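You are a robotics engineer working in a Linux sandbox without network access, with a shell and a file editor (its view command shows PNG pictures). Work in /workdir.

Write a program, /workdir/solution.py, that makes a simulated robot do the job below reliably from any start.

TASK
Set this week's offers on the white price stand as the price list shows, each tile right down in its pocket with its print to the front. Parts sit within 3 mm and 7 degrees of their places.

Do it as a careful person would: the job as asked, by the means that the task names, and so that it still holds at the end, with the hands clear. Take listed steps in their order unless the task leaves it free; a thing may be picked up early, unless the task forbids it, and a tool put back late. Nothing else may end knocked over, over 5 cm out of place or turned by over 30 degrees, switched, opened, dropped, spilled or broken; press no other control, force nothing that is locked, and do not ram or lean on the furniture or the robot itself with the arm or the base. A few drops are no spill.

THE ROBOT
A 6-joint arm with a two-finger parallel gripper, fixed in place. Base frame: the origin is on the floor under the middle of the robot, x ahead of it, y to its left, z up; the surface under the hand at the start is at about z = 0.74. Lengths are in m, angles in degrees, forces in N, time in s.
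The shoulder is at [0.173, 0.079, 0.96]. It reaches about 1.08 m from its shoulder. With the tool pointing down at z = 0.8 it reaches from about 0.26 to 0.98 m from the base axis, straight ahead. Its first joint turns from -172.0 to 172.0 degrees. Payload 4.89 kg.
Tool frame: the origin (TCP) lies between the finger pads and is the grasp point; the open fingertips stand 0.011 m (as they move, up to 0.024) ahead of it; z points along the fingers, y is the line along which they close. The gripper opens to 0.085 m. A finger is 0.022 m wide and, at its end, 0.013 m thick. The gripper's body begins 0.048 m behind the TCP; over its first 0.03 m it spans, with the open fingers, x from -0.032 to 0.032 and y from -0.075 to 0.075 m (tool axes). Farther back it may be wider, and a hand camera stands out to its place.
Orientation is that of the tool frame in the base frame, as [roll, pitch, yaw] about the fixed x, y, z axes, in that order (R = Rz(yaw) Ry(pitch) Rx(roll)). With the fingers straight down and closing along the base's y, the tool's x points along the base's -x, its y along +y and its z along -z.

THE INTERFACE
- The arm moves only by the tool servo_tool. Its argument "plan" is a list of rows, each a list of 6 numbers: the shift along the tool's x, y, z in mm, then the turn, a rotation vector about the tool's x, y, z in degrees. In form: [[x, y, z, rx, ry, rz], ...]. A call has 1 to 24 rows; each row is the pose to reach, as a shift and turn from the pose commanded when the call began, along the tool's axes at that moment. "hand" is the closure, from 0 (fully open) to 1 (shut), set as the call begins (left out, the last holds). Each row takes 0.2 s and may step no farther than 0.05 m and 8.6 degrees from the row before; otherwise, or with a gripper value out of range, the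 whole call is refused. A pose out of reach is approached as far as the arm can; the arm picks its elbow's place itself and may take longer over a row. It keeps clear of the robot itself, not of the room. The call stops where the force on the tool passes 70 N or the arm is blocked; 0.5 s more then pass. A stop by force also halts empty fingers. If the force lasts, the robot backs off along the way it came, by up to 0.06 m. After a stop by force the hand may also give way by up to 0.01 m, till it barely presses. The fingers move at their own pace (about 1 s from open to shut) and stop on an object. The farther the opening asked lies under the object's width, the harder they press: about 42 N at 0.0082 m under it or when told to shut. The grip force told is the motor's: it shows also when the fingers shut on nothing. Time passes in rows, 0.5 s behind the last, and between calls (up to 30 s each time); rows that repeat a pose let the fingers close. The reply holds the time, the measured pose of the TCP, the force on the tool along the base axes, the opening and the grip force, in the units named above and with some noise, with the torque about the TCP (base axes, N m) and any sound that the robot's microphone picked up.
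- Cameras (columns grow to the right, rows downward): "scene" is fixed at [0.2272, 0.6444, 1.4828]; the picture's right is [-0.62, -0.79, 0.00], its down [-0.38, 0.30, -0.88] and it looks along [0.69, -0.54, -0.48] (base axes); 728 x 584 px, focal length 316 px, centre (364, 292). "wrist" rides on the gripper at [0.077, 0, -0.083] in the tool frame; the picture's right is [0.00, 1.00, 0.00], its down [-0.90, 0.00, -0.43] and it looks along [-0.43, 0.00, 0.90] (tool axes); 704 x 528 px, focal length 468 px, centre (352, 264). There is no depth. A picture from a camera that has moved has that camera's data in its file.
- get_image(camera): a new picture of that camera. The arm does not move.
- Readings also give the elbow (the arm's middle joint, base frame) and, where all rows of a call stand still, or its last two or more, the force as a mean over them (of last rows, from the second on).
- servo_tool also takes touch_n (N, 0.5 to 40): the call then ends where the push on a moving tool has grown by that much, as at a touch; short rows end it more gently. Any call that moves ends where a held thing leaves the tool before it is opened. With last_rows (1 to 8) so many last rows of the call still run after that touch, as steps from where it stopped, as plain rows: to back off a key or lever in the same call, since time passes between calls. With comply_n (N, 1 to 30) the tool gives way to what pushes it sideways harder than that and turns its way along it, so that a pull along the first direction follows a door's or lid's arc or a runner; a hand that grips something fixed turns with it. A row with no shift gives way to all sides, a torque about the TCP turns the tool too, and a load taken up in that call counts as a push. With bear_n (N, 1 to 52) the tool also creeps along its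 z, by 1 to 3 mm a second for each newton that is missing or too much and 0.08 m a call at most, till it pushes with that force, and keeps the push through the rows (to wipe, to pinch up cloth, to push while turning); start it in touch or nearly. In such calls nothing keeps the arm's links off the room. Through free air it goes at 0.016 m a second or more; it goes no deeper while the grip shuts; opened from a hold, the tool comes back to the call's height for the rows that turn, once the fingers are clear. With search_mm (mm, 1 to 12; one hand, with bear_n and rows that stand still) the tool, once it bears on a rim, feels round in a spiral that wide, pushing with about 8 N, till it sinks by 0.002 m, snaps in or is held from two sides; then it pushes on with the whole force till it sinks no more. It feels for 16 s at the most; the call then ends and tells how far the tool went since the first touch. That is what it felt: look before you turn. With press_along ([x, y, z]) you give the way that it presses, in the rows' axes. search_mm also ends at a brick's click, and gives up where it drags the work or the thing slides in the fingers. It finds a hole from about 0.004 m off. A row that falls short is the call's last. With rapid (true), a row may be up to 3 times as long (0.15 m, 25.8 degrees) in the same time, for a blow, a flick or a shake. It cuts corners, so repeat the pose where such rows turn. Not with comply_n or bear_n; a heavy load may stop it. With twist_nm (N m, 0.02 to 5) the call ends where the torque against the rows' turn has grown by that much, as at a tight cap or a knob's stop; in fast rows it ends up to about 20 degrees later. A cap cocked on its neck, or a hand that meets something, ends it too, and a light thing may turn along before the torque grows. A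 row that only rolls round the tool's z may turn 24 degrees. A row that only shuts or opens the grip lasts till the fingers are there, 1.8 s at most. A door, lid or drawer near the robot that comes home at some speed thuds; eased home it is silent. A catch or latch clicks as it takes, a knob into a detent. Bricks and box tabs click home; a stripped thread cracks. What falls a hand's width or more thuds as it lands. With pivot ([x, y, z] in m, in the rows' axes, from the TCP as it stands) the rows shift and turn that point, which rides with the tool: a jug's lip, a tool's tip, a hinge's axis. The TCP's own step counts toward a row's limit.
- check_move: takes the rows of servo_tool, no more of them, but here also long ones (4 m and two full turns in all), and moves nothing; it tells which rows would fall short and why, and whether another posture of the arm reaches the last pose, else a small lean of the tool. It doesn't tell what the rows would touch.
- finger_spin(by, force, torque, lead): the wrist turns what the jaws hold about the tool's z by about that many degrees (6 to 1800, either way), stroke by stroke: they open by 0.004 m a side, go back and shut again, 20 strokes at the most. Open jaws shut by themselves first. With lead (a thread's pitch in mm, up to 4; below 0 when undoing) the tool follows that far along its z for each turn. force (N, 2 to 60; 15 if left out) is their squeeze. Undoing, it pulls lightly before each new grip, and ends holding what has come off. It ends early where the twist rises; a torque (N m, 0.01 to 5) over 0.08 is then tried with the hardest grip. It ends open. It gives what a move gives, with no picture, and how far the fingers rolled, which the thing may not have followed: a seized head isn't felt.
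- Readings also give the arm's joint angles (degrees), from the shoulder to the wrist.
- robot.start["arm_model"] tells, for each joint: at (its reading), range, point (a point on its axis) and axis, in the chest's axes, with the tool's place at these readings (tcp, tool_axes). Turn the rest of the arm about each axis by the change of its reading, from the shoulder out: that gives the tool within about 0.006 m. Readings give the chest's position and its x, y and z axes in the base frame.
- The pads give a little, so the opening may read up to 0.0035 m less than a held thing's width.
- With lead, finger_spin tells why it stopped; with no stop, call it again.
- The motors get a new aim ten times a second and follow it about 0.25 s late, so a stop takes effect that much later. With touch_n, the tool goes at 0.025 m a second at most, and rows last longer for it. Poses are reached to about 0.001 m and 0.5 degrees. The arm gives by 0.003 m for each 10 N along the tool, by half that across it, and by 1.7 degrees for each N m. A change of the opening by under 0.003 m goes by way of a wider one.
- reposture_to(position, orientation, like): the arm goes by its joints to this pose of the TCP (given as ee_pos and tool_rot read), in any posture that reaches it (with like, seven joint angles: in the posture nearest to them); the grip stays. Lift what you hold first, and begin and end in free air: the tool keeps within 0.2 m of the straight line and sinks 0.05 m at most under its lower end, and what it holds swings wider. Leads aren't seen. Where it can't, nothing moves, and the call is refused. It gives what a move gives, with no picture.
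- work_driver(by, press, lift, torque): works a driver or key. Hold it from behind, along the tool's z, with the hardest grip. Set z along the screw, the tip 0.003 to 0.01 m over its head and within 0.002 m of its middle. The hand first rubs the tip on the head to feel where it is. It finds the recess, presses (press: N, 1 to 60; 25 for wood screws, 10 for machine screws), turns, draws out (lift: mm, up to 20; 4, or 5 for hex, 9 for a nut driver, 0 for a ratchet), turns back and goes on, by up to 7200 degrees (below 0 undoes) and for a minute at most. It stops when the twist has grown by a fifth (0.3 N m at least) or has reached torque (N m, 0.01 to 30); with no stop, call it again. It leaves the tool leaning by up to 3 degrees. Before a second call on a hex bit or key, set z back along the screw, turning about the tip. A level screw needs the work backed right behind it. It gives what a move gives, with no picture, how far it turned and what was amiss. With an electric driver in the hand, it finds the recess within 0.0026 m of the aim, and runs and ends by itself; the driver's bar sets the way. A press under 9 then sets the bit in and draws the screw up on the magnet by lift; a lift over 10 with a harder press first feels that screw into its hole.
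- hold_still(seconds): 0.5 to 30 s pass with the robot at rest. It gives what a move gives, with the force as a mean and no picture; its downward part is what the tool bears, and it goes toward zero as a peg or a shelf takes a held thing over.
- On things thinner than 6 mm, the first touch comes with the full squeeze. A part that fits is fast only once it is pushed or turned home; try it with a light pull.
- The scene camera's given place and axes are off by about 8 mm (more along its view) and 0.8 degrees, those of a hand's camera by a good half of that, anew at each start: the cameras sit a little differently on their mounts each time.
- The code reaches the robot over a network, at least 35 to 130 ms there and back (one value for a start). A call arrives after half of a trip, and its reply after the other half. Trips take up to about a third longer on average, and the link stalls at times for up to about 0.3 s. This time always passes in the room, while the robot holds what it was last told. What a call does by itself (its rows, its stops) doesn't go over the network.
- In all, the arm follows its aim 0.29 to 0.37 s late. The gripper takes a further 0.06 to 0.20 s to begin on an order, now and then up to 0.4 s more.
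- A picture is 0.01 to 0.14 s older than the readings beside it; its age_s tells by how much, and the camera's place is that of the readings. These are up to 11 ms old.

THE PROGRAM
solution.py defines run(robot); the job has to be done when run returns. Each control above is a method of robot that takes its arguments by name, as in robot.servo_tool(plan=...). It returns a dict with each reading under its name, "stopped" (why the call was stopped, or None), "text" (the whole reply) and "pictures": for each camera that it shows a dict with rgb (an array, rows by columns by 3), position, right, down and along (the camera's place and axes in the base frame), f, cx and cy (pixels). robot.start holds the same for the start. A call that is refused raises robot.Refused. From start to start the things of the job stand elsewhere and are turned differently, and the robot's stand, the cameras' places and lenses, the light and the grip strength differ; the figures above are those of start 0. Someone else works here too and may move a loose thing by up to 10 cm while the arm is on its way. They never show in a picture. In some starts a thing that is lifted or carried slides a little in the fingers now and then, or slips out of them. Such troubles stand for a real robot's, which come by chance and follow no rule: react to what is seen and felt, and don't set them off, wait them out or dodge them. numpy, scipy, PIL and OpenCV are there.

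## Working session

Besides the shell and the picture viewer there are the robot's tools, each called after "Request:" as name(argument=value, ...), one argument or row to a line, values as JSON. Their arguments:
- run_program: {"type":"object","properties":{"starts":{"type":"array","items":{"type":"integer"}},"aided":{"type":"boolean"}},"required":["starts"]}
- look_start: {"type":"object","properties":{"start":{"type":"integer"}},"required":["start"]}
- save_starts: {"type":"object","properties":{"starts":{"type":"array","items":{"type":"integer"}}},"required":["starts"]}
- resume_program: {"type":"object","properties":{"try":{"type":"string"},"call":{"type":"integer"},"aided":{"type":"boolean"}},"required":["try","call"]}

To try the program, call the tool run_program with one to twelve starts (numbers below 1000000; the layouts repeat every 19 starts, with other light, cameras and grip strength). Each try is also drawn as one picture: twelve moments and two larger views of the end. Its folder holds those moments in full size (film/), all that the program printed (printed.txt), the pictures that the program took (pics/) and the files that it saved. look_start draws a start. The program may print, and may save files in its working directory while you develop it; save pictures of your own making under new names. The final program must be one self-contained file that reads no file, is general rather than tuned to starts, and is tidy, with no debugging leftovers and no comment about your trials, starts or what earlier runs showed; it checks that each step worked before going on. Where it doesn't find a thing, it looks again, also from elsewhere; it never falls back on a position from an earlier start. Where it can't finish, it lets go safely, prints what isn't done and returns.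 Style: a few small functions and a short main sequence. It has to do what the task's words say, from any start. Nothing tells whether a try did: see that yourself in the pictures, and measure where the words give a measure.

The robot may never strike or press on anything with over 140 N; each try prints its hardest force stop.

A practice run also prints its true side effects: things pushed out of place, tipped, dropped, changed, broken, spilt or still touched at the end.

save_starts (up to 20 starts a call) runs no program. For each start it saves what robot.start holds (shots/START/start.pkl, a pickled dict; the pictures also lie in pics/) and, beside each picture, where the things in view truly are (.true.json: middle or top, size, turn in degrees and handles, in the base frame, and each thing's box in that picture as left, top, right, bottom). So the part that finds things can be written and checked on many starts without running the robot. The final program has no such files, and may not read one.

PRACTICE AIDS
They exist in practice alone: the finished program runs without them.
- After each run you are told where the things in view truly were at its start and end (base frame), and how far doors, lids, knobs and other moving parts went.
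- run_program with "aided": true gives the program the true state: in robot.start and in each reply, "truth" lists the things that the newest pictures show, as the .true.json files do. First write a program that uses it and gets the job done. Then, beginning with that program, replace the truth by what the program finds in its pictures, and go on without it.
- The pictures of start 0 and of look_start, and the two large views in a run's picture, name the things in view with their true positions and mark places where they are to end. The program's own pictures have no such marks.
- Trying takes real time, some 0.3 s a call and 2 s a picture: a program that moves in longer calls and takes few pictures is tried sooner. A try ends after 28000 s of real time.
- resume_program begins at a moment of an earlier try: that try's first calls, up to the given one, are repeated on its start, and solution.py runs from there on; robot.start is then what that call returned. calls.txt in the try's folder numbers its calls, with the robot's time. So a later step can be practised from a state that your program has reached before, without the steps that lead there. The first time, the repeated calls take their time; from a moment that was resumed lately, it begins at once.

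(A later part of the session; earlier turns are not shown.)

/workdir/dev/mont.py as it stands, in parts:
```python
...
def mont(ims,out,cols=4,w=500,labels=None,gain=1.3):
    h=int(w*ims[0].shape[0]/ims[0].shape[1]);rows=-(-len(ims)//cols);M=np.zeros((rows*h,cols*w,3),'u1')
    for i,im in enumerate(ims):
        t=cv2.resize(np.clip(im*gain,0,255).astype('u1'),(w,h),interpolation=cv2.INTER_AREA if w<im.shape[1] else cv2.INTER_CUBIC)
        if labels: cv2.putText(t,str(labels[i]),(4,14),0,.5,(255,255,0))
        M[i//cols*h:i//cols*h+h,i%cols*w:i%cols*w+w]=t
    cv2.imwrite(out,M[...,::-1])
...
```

Request:
run_program(
  starts=[43,44,45,46,47,48,49,50,51,52],
)

```text
start 43: the program ran to its end; ended at 652 s after 278 calls; force stops 0; side effects: none; picture: runs/030_start43/film.png
truly, at the start (base frame, m): price stand middle [0.596, -0.164, 0.816], turned -93.0 degrees; six cans nameplate middle [0.561, 0.189, 0.822], turned -96.0 degrees; number one tile middle [0.728, -0.474, 0.822], turned -98.0 degrees; number two tile middle [0.66, -0.601, 0.78], turned -98.0 degrees; number nine tile middle [0.734, -0.429, 0.822], turned -98.0 degrees; mint water nameplate middle [0.512, 0.194, 0.78], turned -96.0 degrees; number three tile middle [0.678, -0.468, 0.78], turned -98.0 degrees; number eight tile middle [0.722, -0.519, 0.822], turned -98.0 degrees; green tea nameplate middle [0.55, 0.079, 0.822], turned -96.0 degrees; number four tile middle [0.716, -0.563, 0.822], turned -98.0 degrees; number five tile middle [0.666, -0.557, 0.78], turned -98.0 degrees; offer header middle [0.606, 0.129, 0.869], turned -96.0 degrees; name holder middle [0.567, 0.133, 0.795], turned -96.0 degrees; jasmine tea nameplate middle [0.501, 0.084, 0.78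], turned -96.0 degrees; thumb nut middle [0.608, 0.355, 0.747], turned 90.0 degrees; thumb nut middle [0.538, 0.355, 0.747], turned 90.0 degrees
truly, at the end (base frame, m): price stand middle [0.596, -0.164, 0.816], turned -93.0 degrees; six cans nameplate middle [0.515, -0.073, 0.78], turned -93.0 degrees; number one tile middle [0.51, -0.151, 0.78], turned -93.0 degrees; number two tile middle [0.508, -0.192, 0.78], turned -93.0 degrees; number nine tile middle [0.505, -0.248, 0.78], turned -93.0 degrees; mint water nameplate middle [0.564, -0.076, 0.822], turned -93.0 degrees; number three tile middle [0.558, -0.196, 0.822], turned -93.0 degrees; number eight tile middle [0.555, -0.251, 0.822], turned -93.0 degrees; green tea nameplate middle [0.614, -0.078, 0.864], turned -93.0 degrees; number four tile middle [0.608, -0.199, 0.864], turned -93.0 degrees; number five tile middle [0.605, -0.254, 0.864], turned -93.0 degrees; offer header middle [0.66, -0.167, 0.911], turned -93.0 degrees; jasmine tea nameplate middle [0.501, 0.084, 0.78], turned -96.0 degrees; name holder middle [0.567, 0.133, 0.795], turned -96.0 degrees; number seven tile middle [0.684, -0.423, 0.78], turned -98.0 degrees

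start 44: the program ran to its end; ended at 631 s after 278 calls; force stops 0; side effects: none; picture: runs/030_start44/film.png
truly, at the start (base frame, m): price stand middle [0.54, -0.176, 0.816], turned -95.0 degrees; six cans nameplate middle [0.434, 0.167, 0.822], turned -86.0 degrees; number one tile middle [0.59, -0.448, 0.822], turned -118.0 degrees; number two tile middle [0.483, -0.544, 0.78], turned -118.0 degrees; number nine tile middle [0.611, -0.408, 0.822], turned -118.0 degrees; mint water nameplate middle [0.384, 0.164, 0.78], turned -86.0 degrees; number three tile middle [0.545, -0.425, 0.78], turned -118.0 degrees; number eight tile middle [0.569, -0.488, 0.822], turned -118.0 degrees; green tea nameplate middle [0.441, 0.057, 0.822], turned -86.0 degrees; number four tile middle [0.548, -0.528, 0.822], turned -118.0 degrees; number five tile middle [0.504, -0.504, 0.78], turned -118.0 degrees; offer header middle [0.487, 0.115, 0.869], turned -86.0 degrees; price list middle [0.797, -0.37, 0.953], turned -90.0 degrees; number seven tile middle [0.566, -0.385, 0.78], turned -118.0 degrees; number zero tile middle [0.524, -0.465, 0.78], turned -118.0 degrees; digit holder middle [0.556, -0.481, 0.774], turned -118.0 degrees
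truly, at the end (base frame, m): price stand middle [0.54, -0.176, 0.816], turned -95.0 degrees; six cans nameplate middle [0.461, -0.083, 0.78], turned -95.0 degrees; number one tile middle [0.454, -0.16, 0.78], turned -95.0 degrees; number two tile middle [0.451, -0.202, 0.78], turned -95.0 degrees; number nine tile middle [0.446, -0.257, 0.78], turned -95.0 degrees; mint water nameplate middle [0.511, -0.087, 0.822], turned -95.0 degrees; number three tile middle [0.501, -0.206, 0.822], turned -95.0 degrees; number eight tile middle [0.496, -0.262, 0.822], turned -95.0 degrees; green tea nameplate middle [0.561, -0.091, 0.864], turned -95.0 degrees; number four tile middle [0.551, -0.21, 0.864], turned -95.0 degrees; number five tile middle [0.546, -0.266, 0.864], turned -95.0 degrees; offer header middle [0.603, -0.181, 0.911], turned -95.0 degrees; jasmine tea nameplate middle [0.391, 0.054, 0.78], turned -86.0 degrees; name holder middle [0.448, 0.113, 0.795], turned -86.0 degrees; number seven tile middle [0.566, -0.385, 0.78], turned -118.0 degrees; number zero tile middle [0.524, -0.464, 0.78], turned -118.0 degrees

start 45: the program ran to its end; ended at 719 s after 310 calls; force stops 0; side effects: none; picture: runs/030_start45/film.png
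truly, at the start (base frame, m): price stand middle [0.592, -0.113, 0.816], turned -95.0 degrees; six cans nameplate middle [0.521, 0.254, 0.822], turned -93.0 degrees; number one tile middle [0.514, -0.364, 0.822], turned -89.0 degrees; number two tile middle [0.467, -0.5, 0.78], turned -89.0 degrees; number nine tile middle [0.513, -0.319, 0.822], turned -89.0 degrees; mint water nameplate middle [0.471, 0.256, 0.78], turned -93.0 degrees; number three tile middle [0.464, -0.365, 0.78], turned -89.0 degrees; number eight tile middle [0.515, -0.409, 0.822], turned -89.0 degrees; green tea nameplate middle [0.515, 0.144, 0.822], turned -93.0 degrees; number four tile middle [0.516, -0.454, 0.822], turned -89.0 degrees; number five tile middle [0.466, -0.455, 0.78], turned -89.0 degrees; offer header middle [0.568, 0.196, 0.869], turned -93.0 degrees; number six tile middle [0.517, -0.499, 0.822], turned -89.0 degrees; number zero tile middle [0.465, -0.41, 0.78], turned -89.0 degrees; digit holder middle [0.501, -0.409, 0.774], turned -89.0 degrees; number seven tile middle [0.463, -0.32, 0.78], turned -89.0 degrees
truly, at the end (base frame, m): price stand middle [0.592, -0.113, 0.816], turned -95.0 degrees; six cans nameplate middle [0.514, -0.019, 0.78], turned -95.0 degrees; number one tile middle [0.507, -0.097, 0.78], turned -95.0 degrees; number two tile middle [0.503, -0.138, 0.78], turned -95.0 degrees; number nine tile middle [0.498, -0.194, 0.78], turned -95.0 degrees; mint water nameplate middle [0.564, -0.023, 0.822], turned -95.0 degrees; number three tile middle [0.553, -0.143, 0.822], turned -95.0 degrees; number eight tile middle [0.548, -0.199, 0.822], turned -95.0 degrees; green tea nameplate middle [0.614, -0.028, 0.864], turned -95.0 degrees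; number four tile middle [0.603, -0.148, 0.864], turned -95.0 degrees; number five tile middle [0.597, -0.204, 0.864], turned -95.0 degrees; offer header middle [0.656, -0.119, 0.911], turned -95.0 degrees; number seven tile middle [0.463, -0.32, 0.78], turned -89.0 degrees; jasmine tea nameplate middle [0.465, 0.146, 0.78], turned -93.0 degrees; name holder middle [0.529, 0.198, 0.795], turned -93.0 degrees; number zero tile middle [0.465, -0.41, 0.78], turned -89.0 degrees
Trouble with the digit for step 1, +34 mm from the middle: it is not in the fingers.

start 46: the program ran to its end; ended at 628 s after 278 calls; force stops 0; side effects: none; picture: runs/030_start46/film.png
truly, at the start (base frame, m): price stand middle [0.584, -0.159, 0.816], turned -93.0 degrees; six cans nameplate middle [0.551, 0.199, 0.822], turned -80.0 degrees; number one tile middle [0.559, -0.433, 0.822], turned -87.0 degrees; number two tile middle [0.516, -0.57, 0.78], turned -87.0 degrees; number nine tile middle [0.557, -0.388, 0.822], turned -87.0 degrees; mint water nameplate middle [0.502, 0.19, 0.78], turned -80.0 degrees; number three tile middle [0.509, -0.435, 0.78], turned -87.0 degrees; number eight tile middle [0.561, -0.478, 0.822], turned -87.0 degrees; green tea nameplate middle [0.571, 0.09, 0.822], turned -80.0 degrees; number four tile middle [0.564, -0.523, 0.822], turned -87.0 degrees; number five tile middle [0.514, -0.525, 0.78], turned -87.0 degrees; offer header middle [0.61, 0.153, 0.869], turned -80.0 degrees; number seven tile middle [0.507, -0.39, 0.78], turned -87.0 degrees; number zero tile middle [0.511, -0.48, 0.78], turned -87.0 degrees; digit holder middle [0.547, -0.478, 0.774], turned -87.0 degrees; number six tile middle [0.566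, -0.567, 0.822], turned -87.0 degrees
truly, at the end (base frame, m): price stand middle [0.584, -0.159, 0.816], turned -93.0 degrees; six cans nameplate middle [0.503, -0.067, 0.78], turned -93.0 degrees; number one tile middle [0.499, -0.146, 0.78], turned -93.0 degrees; number two tile middle [0.496, -0.188, 0.78], turned -93.0 degrees; number nine tile middle [0.493, -0.243, 0.78], turned -93.0 degrees; mint water nameplate middle [0.553, -0.07, 0.822], turned -93.0 degrees; number three tile middle [0.547, -0.19, 0.822], turned -93.0 degrees; number eight tile middle [0.543, -0.246, 0.822], turned -93.0 degrees; green tea nameplate middle [0.603, -0.073, 0.864], turned -93.0 degrees; number four tile middle [0.596, -0.193, 0.864], turned -93.0 degrees; number five tile middle [0.593, -0.249, 0.864], turned -93.0 degrees; offer header middle [0.648, -0.162, 0.911], turned -93.0 degrees; number seven tile middle [0.507, -0.39, 0.78], turned -87.0 degrees; jasmine tea nameplate middle [0.521, 0.081, 0.78], turned -80.0 degrees; number zero tile middle [0.511, -0.48, 0.78], turned -87.0 degrees; name holder middle [0.572, 0.146, 0.795], turned -80.0 degrees

start 47: the program ran to its end; ended at 654 s after 286 calls; force stops 0; side effects: none; picture: runs/030_start47/film.png
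truly, at the start (base frame, m): price stand middle [0.561, -0.222, 0.816], turned -96.0 degrees; six cans nameplate middle [0.518, 0.157, 0.822], turned -98.0 degrees; number one tile middle [0.646, -0.503, 0.822], turned -90.0 degrees; number two tile middle [0.596, -0.639, 0.78], turned -90.0 degrees; number nine tile middle [0.646, -0.458, 0.822], turned -90.0 degrees; mint water nameplate middle [0.468, 0.164, 0.78], turned -98.0 degrees; number three tile middle [0.596, -0.504, 0.78], turned -90.0 degrees; number eight tile middle [0.646, -0.548, 0.822], turned -90.0 degrees; green tea nameplate middle [0.503, 0.048, 0.822], turned -98.0 degrees; number four tile middle [0.646, -0.593, 0.822], turned -90.0 degrees; number five tile middle [0.596, -0.594, 0.78], turned -90.0 degrees; offer header middle [0.56, 0.096, 0.869], turned -98.0 degrees; number seven tile middle [0.596, -0.459, 0.78], turned -90.0 degrees; number zero tile middle [0.596, -0.549, 0.78], turned -90.0 degrees; digit holder middle [0.632, -0.549, 0.774], turned -90.0 degrees; number six tile middle [0.646, -0.638, 0.822], turned -90.0 degrees
truly, at the end (base frame, m): price stand middle [0.561, -0.222, 0.816], turned -96.0 degrees; six cans nameplate middle [0.485, -0.127, 0.78], turned -96.0 degrees; number one tile middle [0.476, -0.205, 0.78], turned -96.0 degrees; number two tile middle [0.473, -0.247, 0.78], turned -96.0 degrees; number nine tile middle [0.467, -0.302, 0.78], turned -95.0 degrees; mint water nameplate middle [0.535, -0.132, 0.822], turned -96.0 degrees; number three tile middle [0.522, -0.252, 0.822], turned -95.0 degrees; number eight tile middle [0.517, -0.308, 0.822], turned -95.0 degrees; green tea nameplate middle [0.584, -0.138, 0.864], turned -96.0 degrees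; number four tile middle [0.572, -0.257, 0.864], turned -96.0 degrees; number five tile middle [0.567, -0.312, 0.864], turned -96.0 degrees; offer header middle [0.625, -0.228, 0.911], turned -96.0 degrees; jasmine tea nameplate middle [0.454, 0.055, 0.78], turned -98.0 degrees; number seven tile middle [0.595, -0.459, 0.78], turned -90.0 degrees; name holder middle [0.522, 0.101, 0.795], turned -98.0 degrees

start 48: the program ran to its end; ended at 646 s after 288 calls; force stops 0; side effects: none; picture: runs/030_start48/film.png
truly, at the start (base frame, m): price stand middle [0.674, -0.272, 0.816], turned -96.0 degrees; six cans nameplate middle [0.662, 0.105, 0.822], turned -83.0 degrees; number one tile middle [0.726, -0.541, 0.822], turned -116.0 degrees; number two tile middle [0.623, -0.64, 0.78], turned -116.0 degrees; number nine tile middle [0.746, -0.5, 0.822], turned -116.0 degrees; mint water nameplate middle [0.613, 0.098, 0.78], turned -83.0 degrees; number three tile middle [0.682, -0.519, 0.78], turned -116.0 degrees; number eight tile middle [0.707, -0.581, 0.822], turned -116.0 degrees; green tea nameplate middle [0.676, -0.005, 0.822], turned -83.0 degrees; number four tile middle [0.687, -0.622, 0.822], turned -116.0 degrees; number five tile middle [0.642, -0.6, 0.78], turned -116.0 degrees; offer header middle [0.719, 0.056, 0.869], turned -83.0 degrees
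truly, at the end (base frame, m): price stand middle [0.674, -0.272, 0.816], turned -96.0 degrees; six cans nameplate middle [0.597, -0.178, 0.78], turned -96.0 degrees; number one tile middle [0.589, -0.255, 0.78], turned -96.0 degrees; number two tile middle [0.585, -0.297, 0.78], turned -96.0 degrees; number nine tile middle [0.58, -0.353, 0.78], turned -95.0 degrees; mint water nameplate middle [0.647, -0.183, 0.822], turned -96.0 degrees; number three tile middle [0.635, -0.302, 0.822], turned -96.0 degrees; number eight tile middle [0.629, -0.357, 0.822], turned -96.0 degrees; green tea nameplate middle [0.697, -0.188, 0.864], turned -96.0 degrees; number four tile middle [0.685, -0.307, 0.864], turned -96.0 degrees; number five tile middle [0.679, -0.363, 0.864], turned -95.0 degrees; offer header middle [0.738, -0.279, 0.911], turned -96.0 degrees; jasmine tea nameplate middle [0.627, -0.011, 0.78], turned -83.0 degrees; number seven tile middle [0.701, -0.478, 0.78], turned -116.0 degrees; number zero tile middle [0.661, -0.559, 0.78], turned -116.0 degrees; name holder middle [0.68, 0.051, 0.795], turned -83.0 degrees

start 49: the program ran to its end; ended at 638 s after 278 calls; force stops 0; side effects: none; picture: runs/030_start49/film.png
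truly, at the start (base frame, m): price stand middle [0.466, -0.332, 0.816], turned -90.0 degrees; six cans nameplate middle [0.518, 0.025, 0.822], turned -108.0 degrees; number one tile middle [0.592, -0.612, 0.822], turned -108.0 degrees; number two tile middle [0.503, -0.725, 0.78], turned -108.0 degrees; number nine tile middle [0.606, -0.57, 0.822], turned -108.0 degrees; mint water nameplate middle [0.471, 0.04, 0.78], turned -108.0 degrees; number three tile middle [0.545, -0.597, 0.78], turned -108.0 degrees; number eight tile middle [0.578, -0.655, 0.822], turned -108.0 degrees; green tea nameplate middle [0.485, -0.08, 0.822], turned -108.0 degrees; number four tile middle [0.564, -0.698, 0.822], turned -108.0 degrees; number five tile middle [0.517, -0.682, 0.78], turned -108.0 degrees; offer header middle [0.549, -0.043, 0.869], turned -108.0 degrees; price list middle [0.786, -0.505, 0.953], turned -90.0 degrees; number seven tile middle [0.559, -0.554, 0.78], turned -108.0 degrees; jasmine tea nameplate middle [0.437, -0.065, 0.78], turned -108.0 degrees; name holder middle [0.512, -0.031, 0.795], turned -108.0 degrees
truly, at the end (base frame, m): price stand middle [0.466, -0.332, 0.816], turned -90.0 degrees; six cans nameplate middle [0.38, -0.245, 0.78], turned -90.0 degrees; number one tile middle [0.38, -0.323, 0.78], turned -90.0 degrees; number two tile middle [0.38, -0.365, 0.78], turned -90.0 degrees; number nine tile middle [0.38, -0.421, 0.78], turned -90.0 degrees; mint water nameplate middle [0.43, -0.246, 0.822], turned -90.0 degrees; number three tile middle [0.43, -0.365, 0.822], turned -90.0 degrees; number eight tile middle [0.43, -0.422, 0.822], turned -90.0 degrees; green tea nameplate middle [0.48, -0.246, 0.864], turned -90.0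 degrees; number four tile middle [0.48, -0.365, 0.864], turned -90.0 degrees; number five tile middle [0.48, -0.422, 0.864], turned -90.0 degrees; offer header middle [0.53, -0.332, 0.911], turned -90.0 degrees; jasmine tea nameplate middle [0.437, -0.065, 0.78], turned -108.0 degrees; number seven tile middle [0.559, -0.554, 0.78], turned -108.0 degrees; name holder middle [0.512, -0.031, 0.795], turned -108.0 degrees; number zero tile middle [0.531, -0.639, 0.78], turned -108.0 degrees

start 50: the program ran to its end; ended at 624 s after 278 calls; force stops 0; side effects: none; picture: runs/030_start50/film.png
truly, at the start (base frame, m): price stand middle [0.526, -0.268, 0.816], turned -85.0 degrees; six cans nameplate middle [0.53, 0.081, 0.822], turned -68.0 degrees; number one tile middle [0.506, -0.537, 0.822], turned -84.0 degrees; number two tile middle [0.47, -0.676, 0.78], turned -84.0 degrees; number nine tile middle [0.501, -0.492, 0.822], turned -84.0 degrees; mint water nameplate middle [0.483, 0.062, 0.78], turned -68.0 degrees; number three tile middle [0.456, -0.542, 0.78], turned -84.0 degrees; number eight tile middle [0.51, -0.582, 0.822], turned -84.0 degrees; green tea nameplate middle [0.571, -0.021, 0.822], turned -68.0 degrees; number four tile middle [0.515, -0.627, 0.822], turned -84.0 degrees; number five tile middle [0.465, -0.632, 0.78], turned -84.0 degrees; offer header middle [0.597, 0.049, 0.869], turned -68.0 degrees; number seven tile middle [0.452, -0.497, 0.78], turned -84.0 degrees; number zero tile middle [0.461, -0.587, 0.78], turned -84.0 degrees; digit holder middle [0.497, -0.583, 0.774], turned -84.0 degrees; price list middle [0.79, -0.482, 0.953], turned -91.0 degrees
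truly, at the end (base frame, m): price stand middle [0.526, -0.268, 0.816], turned -85.0 degrees; six cans nameplate middle [0.432, -0.188, 0.78], turned -85.0 degrees; number one tile middle [0.44, -0.267, 0.78], turned -85.0 degrees; number two tile middle [0.443, -0.308, 0.78], turned -85.0 degrees; number nine tile middle [0.447, -0.364, 0.78], turned -85.0 degrees; mint water nameplate middle [0.482, -0.184, 0.822], turned -85.0 degrees; number three tile middle [0.493, -0.304, 0.822], turned -85.0 degrees; number eight tile middle [0.497, -0.36, 0.822], turned -85.0 degrees; green tea nameplate middle [0.532, -0.181, 0.864], turned -85.0 degrees; number four tile middle [0.542, -0.3, 0.864], turned -85.0 degrees; number five tile middle [0.547, -0.356, 0.864], turned -85.0 degrees; offer header middle [0.589, -0.262, 0.911], turned -85.0 degrees; number seven tile middle [0.451, -0.497, 0.78], turned -84.0 degrees; jasmine tea nameplate middle [0.525, -0.04, 0.78], turned -68.0 degrees; number zero tile middle [0.461, -0.587, 0.78], turned -84.0 degrees; digit holder middle [0.496, -0.583, 0.774], turned -84.0 degrees

start 51: the program ran to its end; ended at 655 s after 278 calls; force stops 0; side effects: none; picture: runs/030_start51/film.png
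truly, at the start (base frame, m): price stand middle [0.562, -0.224, 0.816], turned -155.0 degrees; six cans nameplate middle [0.512, 0.123, 0.822], turned -84.0 degrees; number one tile middle [0.503, -0.493, 0.822], turned -63.0 degrees; number two tile middle [0.521, -0.636, 0.78], turned -63.0 degrees; number nine tile middle [0.483, -0.453, 0.822], turned -63.0 degrees; mint water nameplate middle [0.463, 0.118, 0.78], turned -84.0 degrees; number three tile middle [0.459, -0.516, 0.78], turned -63.0 degrees; number eight tile middle [0.524, -0.533, 0.822], turned -63.0 degrees; green tea nameplate middle [0.523, 0.014, 0.822], turned -84.0 degrees; number four tile middle [0.544, -0.573, 0.822], turned -63.0 degrees; number five tile middle [0.5, -0.596, 0.78], turned -63.0 degrees; offer header middle [0.567, 0.073, 0.869], turned -84.0 degrees; jasmine tea nameplate middle [0.473, 0.009, 0.78], turned -84.0 degrees; price list middle [0.847, -0.42, 0.953], turned -90.0 degrees; name holder middle [0.529, 0.069, 0.795], turned -84.0 degrees
truly, at the end (base frame, m): price stand middle [0.562, -0.224, 0.816], turned -155.0 degrees; six cans nameplate middle [0.603, -0.109, 0.78], turned -155.0 degrees; number one tile middle [0.533, -0.143, 0.78], turned -155.0 degrees; number two tile middle [0.494, -0.161, 0.78], turned -155.0 degrees; number nine tile middle [0.444, -0.185, 0.78], turned -155.0 degrees; mint water nameplate middle [0.624, -0.155, 0.822], turned -155.0 degrees; number three tile middle [0.516, -0.206, 0.822], turned -155.0 degrees; number eight tile middle [0.465, -0.23, 0.822], turned -155.0 degrees; green tea nameplate middle [0.645, -0.2, 0.864], turned -155.0 degrees; number four tile middle [0.537, -0.251, 0.864], turned -154.0 degrees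; number five tile middle [0.487, -0.275, 0.864], turned -154.0 degrees; offer header middle [0.589, -0.282, 0.911], turned -155.0 degrees; jasmine tea nameplate middle [0.473, 0.009, 0.78], turned -84.0 degrees; name holder middle [0.529, 0.069, 0.795], turned -84.0 degrees

start 52: the program ran to its end; ended at 666 s after 278 calls; force stops 0; side effects: none; picture: runs/030_start52/film.png
truly, at the start (base frame, m): price stand middle [0.655, -0.169, 0.816], turned -81.0 degrees; six cans nameplate middle [0.599, 0.208, 0.822], turned -107.0 degrees; number one tile middle [0.549, -0.45, 0.822], turned -81.0 degrees; number two tile middle [0.521, -0.591, 0.78], turned -81.0 degrees; number nine tile middle [0.542, -0.406, 0.822], turned -81.0 degrees; mint water nameplate middle [0.551, 0.223, 0.78], turned -107.0 degrees; number three tile middle [0.5, -0.458, 0.78], turned -81.0 degrees; number eight tile middle [0.556, -0.494, 0.822], turned -81.0 degrees; green tea nameplate middle [0.567, 0.103, 0.822], turned -107.0 degrees; number four tile middle [0.563, -0.539, 0.822], turned -81.0 degrees; number five tile middle [0.514, -0.547, 0.78], turned -81.0 degrees; offer header middle [0.631, 0.141, 0.869], turned -107.0 degrees; name holder middle [0.594, 0.153, 0.795], turned -107.0 degrees; jasmine tea nameplate middle [0.519, 0.118, 0.78], turned -107.0 degrees
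truly, at the end (base frame, m): price stand middle [0.655, -0.169, 0.816], turned -81.0 degrees; six cans nameplate middle [0.557, -0.097, 0.78], turned -81.0 degrees; number one tile middle [0.569, -0.174, 0.78], turned -81.0 degrees; number two tile middle [0.575, -0.215, 0.78], turned -81.0 degrees; number nine tile middle [0.584, -0.271, 0.78], turned -81.0 degrees; mint water nameplate middle [0.606, -0.089, 0.822], turned -81.0 degrees; number three tile middle [0.624, -0.208, 0.822], turned -81.0 degrees; number eight tile middle [0.633, -0.263, 0.822], turned -81.0 degrees; green tea nameplate middle [0.655, -0.081, 0.864], turned -81.0 degrees; number four tile middle [0.674, -0.2, 0.864], turned -81.0 degrees; number five tile middle [0.683, -0.255, 0.864], turned -81.0 degrees; offer header middle [0.718, -0.159, 0.911], turned -81.0 degrees; number seven tile middle [0.493, -0.413, 0.78], turned -81.0 degrees; number zero tile middle [0.507, -0.502, 0.78], turned -81.0 degrees; digit holder middle [0.542, -0.497, 0.774], turned -81.0 degrees; jasmine tea nameplate middle [0.519, 0.118, 0.78], turned -107.0 degrees
```

View /workdir/runs/030_start45/film.png

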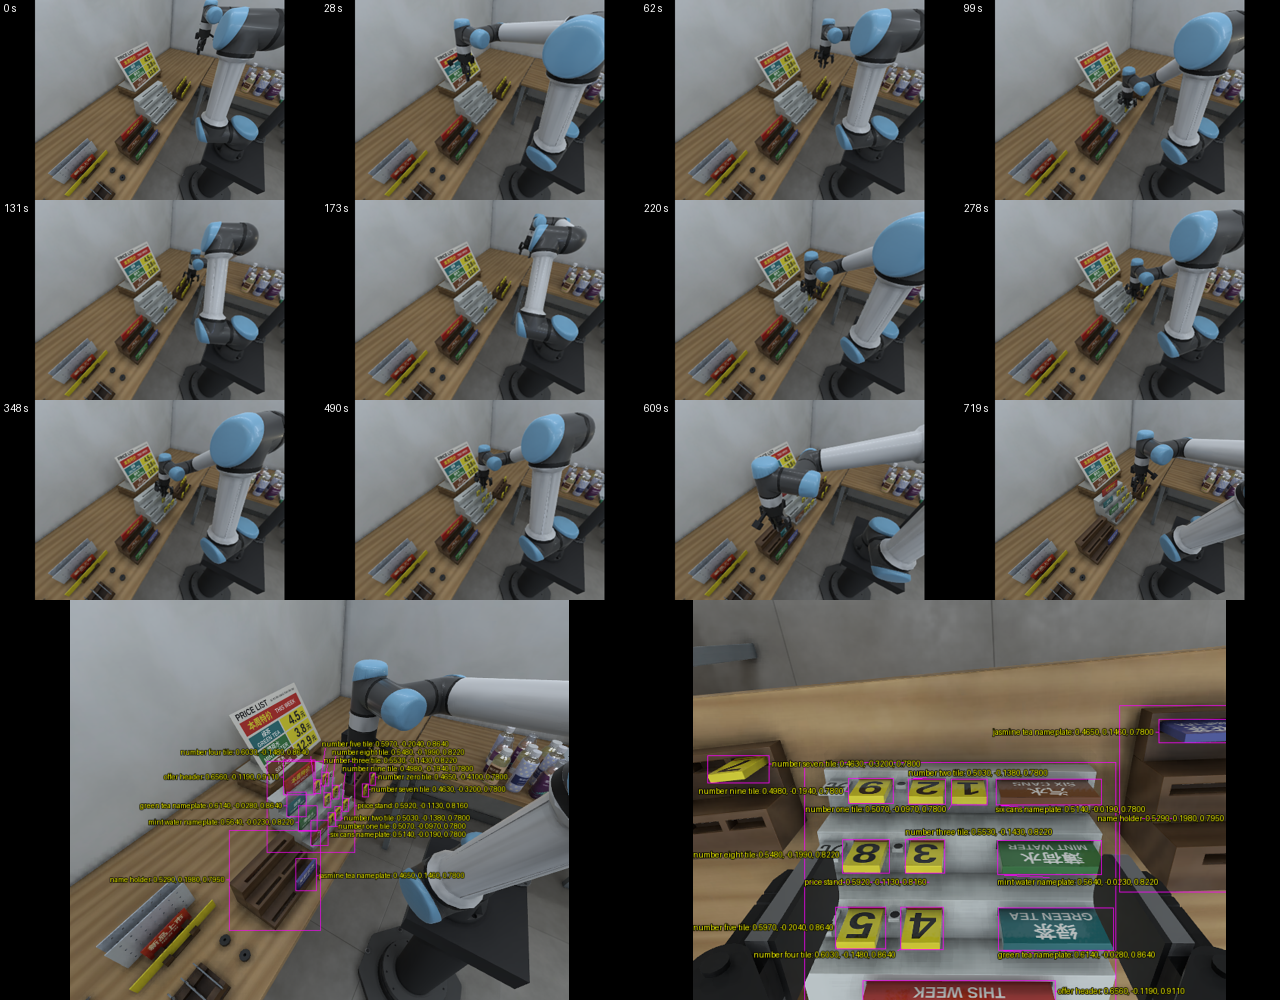

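```bash
cd /workdir; ls runs/030_start45 runs/030_start45/film; ls runs/030_start45/pics | tail -4; for s in 43 44 45 46 47 48 49 50 51 52; do echo "$s: $(cat runs/030_start$s/printed.txt | head -c 300)"; done; cat dev/mont.py
```

```text
runs/030_start45:
calls.txt
film
film.png
pics
printed.txt
solution.py

runs/030_start45/film:
00_0s.png
01_28s.png
02_62s.png
03_99s.png
04_131s.png
05_173s.png
06_220s.png
07_278s.png
08_348s.png
09_490s.png
10_609s.png
11_719s.png
341_wrist.json
341_wrist.png
355_wrist.json
355_wrist.png
43: 
44: 
45: Trouble with the digit for step 1, +34 mm from the middle: it is not in the fingers.
46: 
47: 
48: 
49: 
50: 
51: 
52: 
import pickle,sys,numpy as np,cv2
def mont(ims,out,cols=4,w=500,labels=None,gain=1.3):
    h=int(w*ims[0].shape[0]/ims[0].shape[1]);rows=-(-len(ims)//cols);M=np.zeros((rows*h,cols*w,3),'u1')
    for i,im in enumerate(ims):
        t=cv2.resize(np.clip(im*gain,0,255).astype('u1'),(w,h),interpolation=cv2.INTER_AREA if w<im.shape[1] else cv2.INTER_CUBIC)
        if labels: cv2.putText(t,str(labels[i]),(4,14),0,.5,(255,255,0))
        M[i//cols*h:i//cols*h+h,i%cols*w:i%cols*w+w]=t
    cv2.imwrite(out,M[...,::-1])
if __name__=='__main__':
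    L=pickle.load(open(sys.argv[1]+'/log.pkl','rb'));I=[int(a) for a in sys.argv[2].split(',')]
    mont([L[i]['picture']['rgb'] for i in I],'pics/a.png',int(sys.argv[3]),int(sys.argv[4]),[f"{i} {L[i]['tag']}" for i in I])
```

```bash
cd /workdir/dev; cat > ends.py <<'EOF'
import sys,glob,cv2
from mont import mont
D=sorted(glob.glob(f'/workdir/runs/{sys.argv[1]}*'))
ims=[cv2.imread(sorted(glob.glob(d+'/pics/*_wrist.png'),key=lambda p:int(p.split('/')[-1].split('_')[0]))[-1])[::-1,::-1,::-1] for d in D]
mont(ims,'/workdir/pics/a.png',4,440,[d.split('start')[-1] for d in D],1.2)
EOF
python ends.py 030
```

```text
(no output)
```

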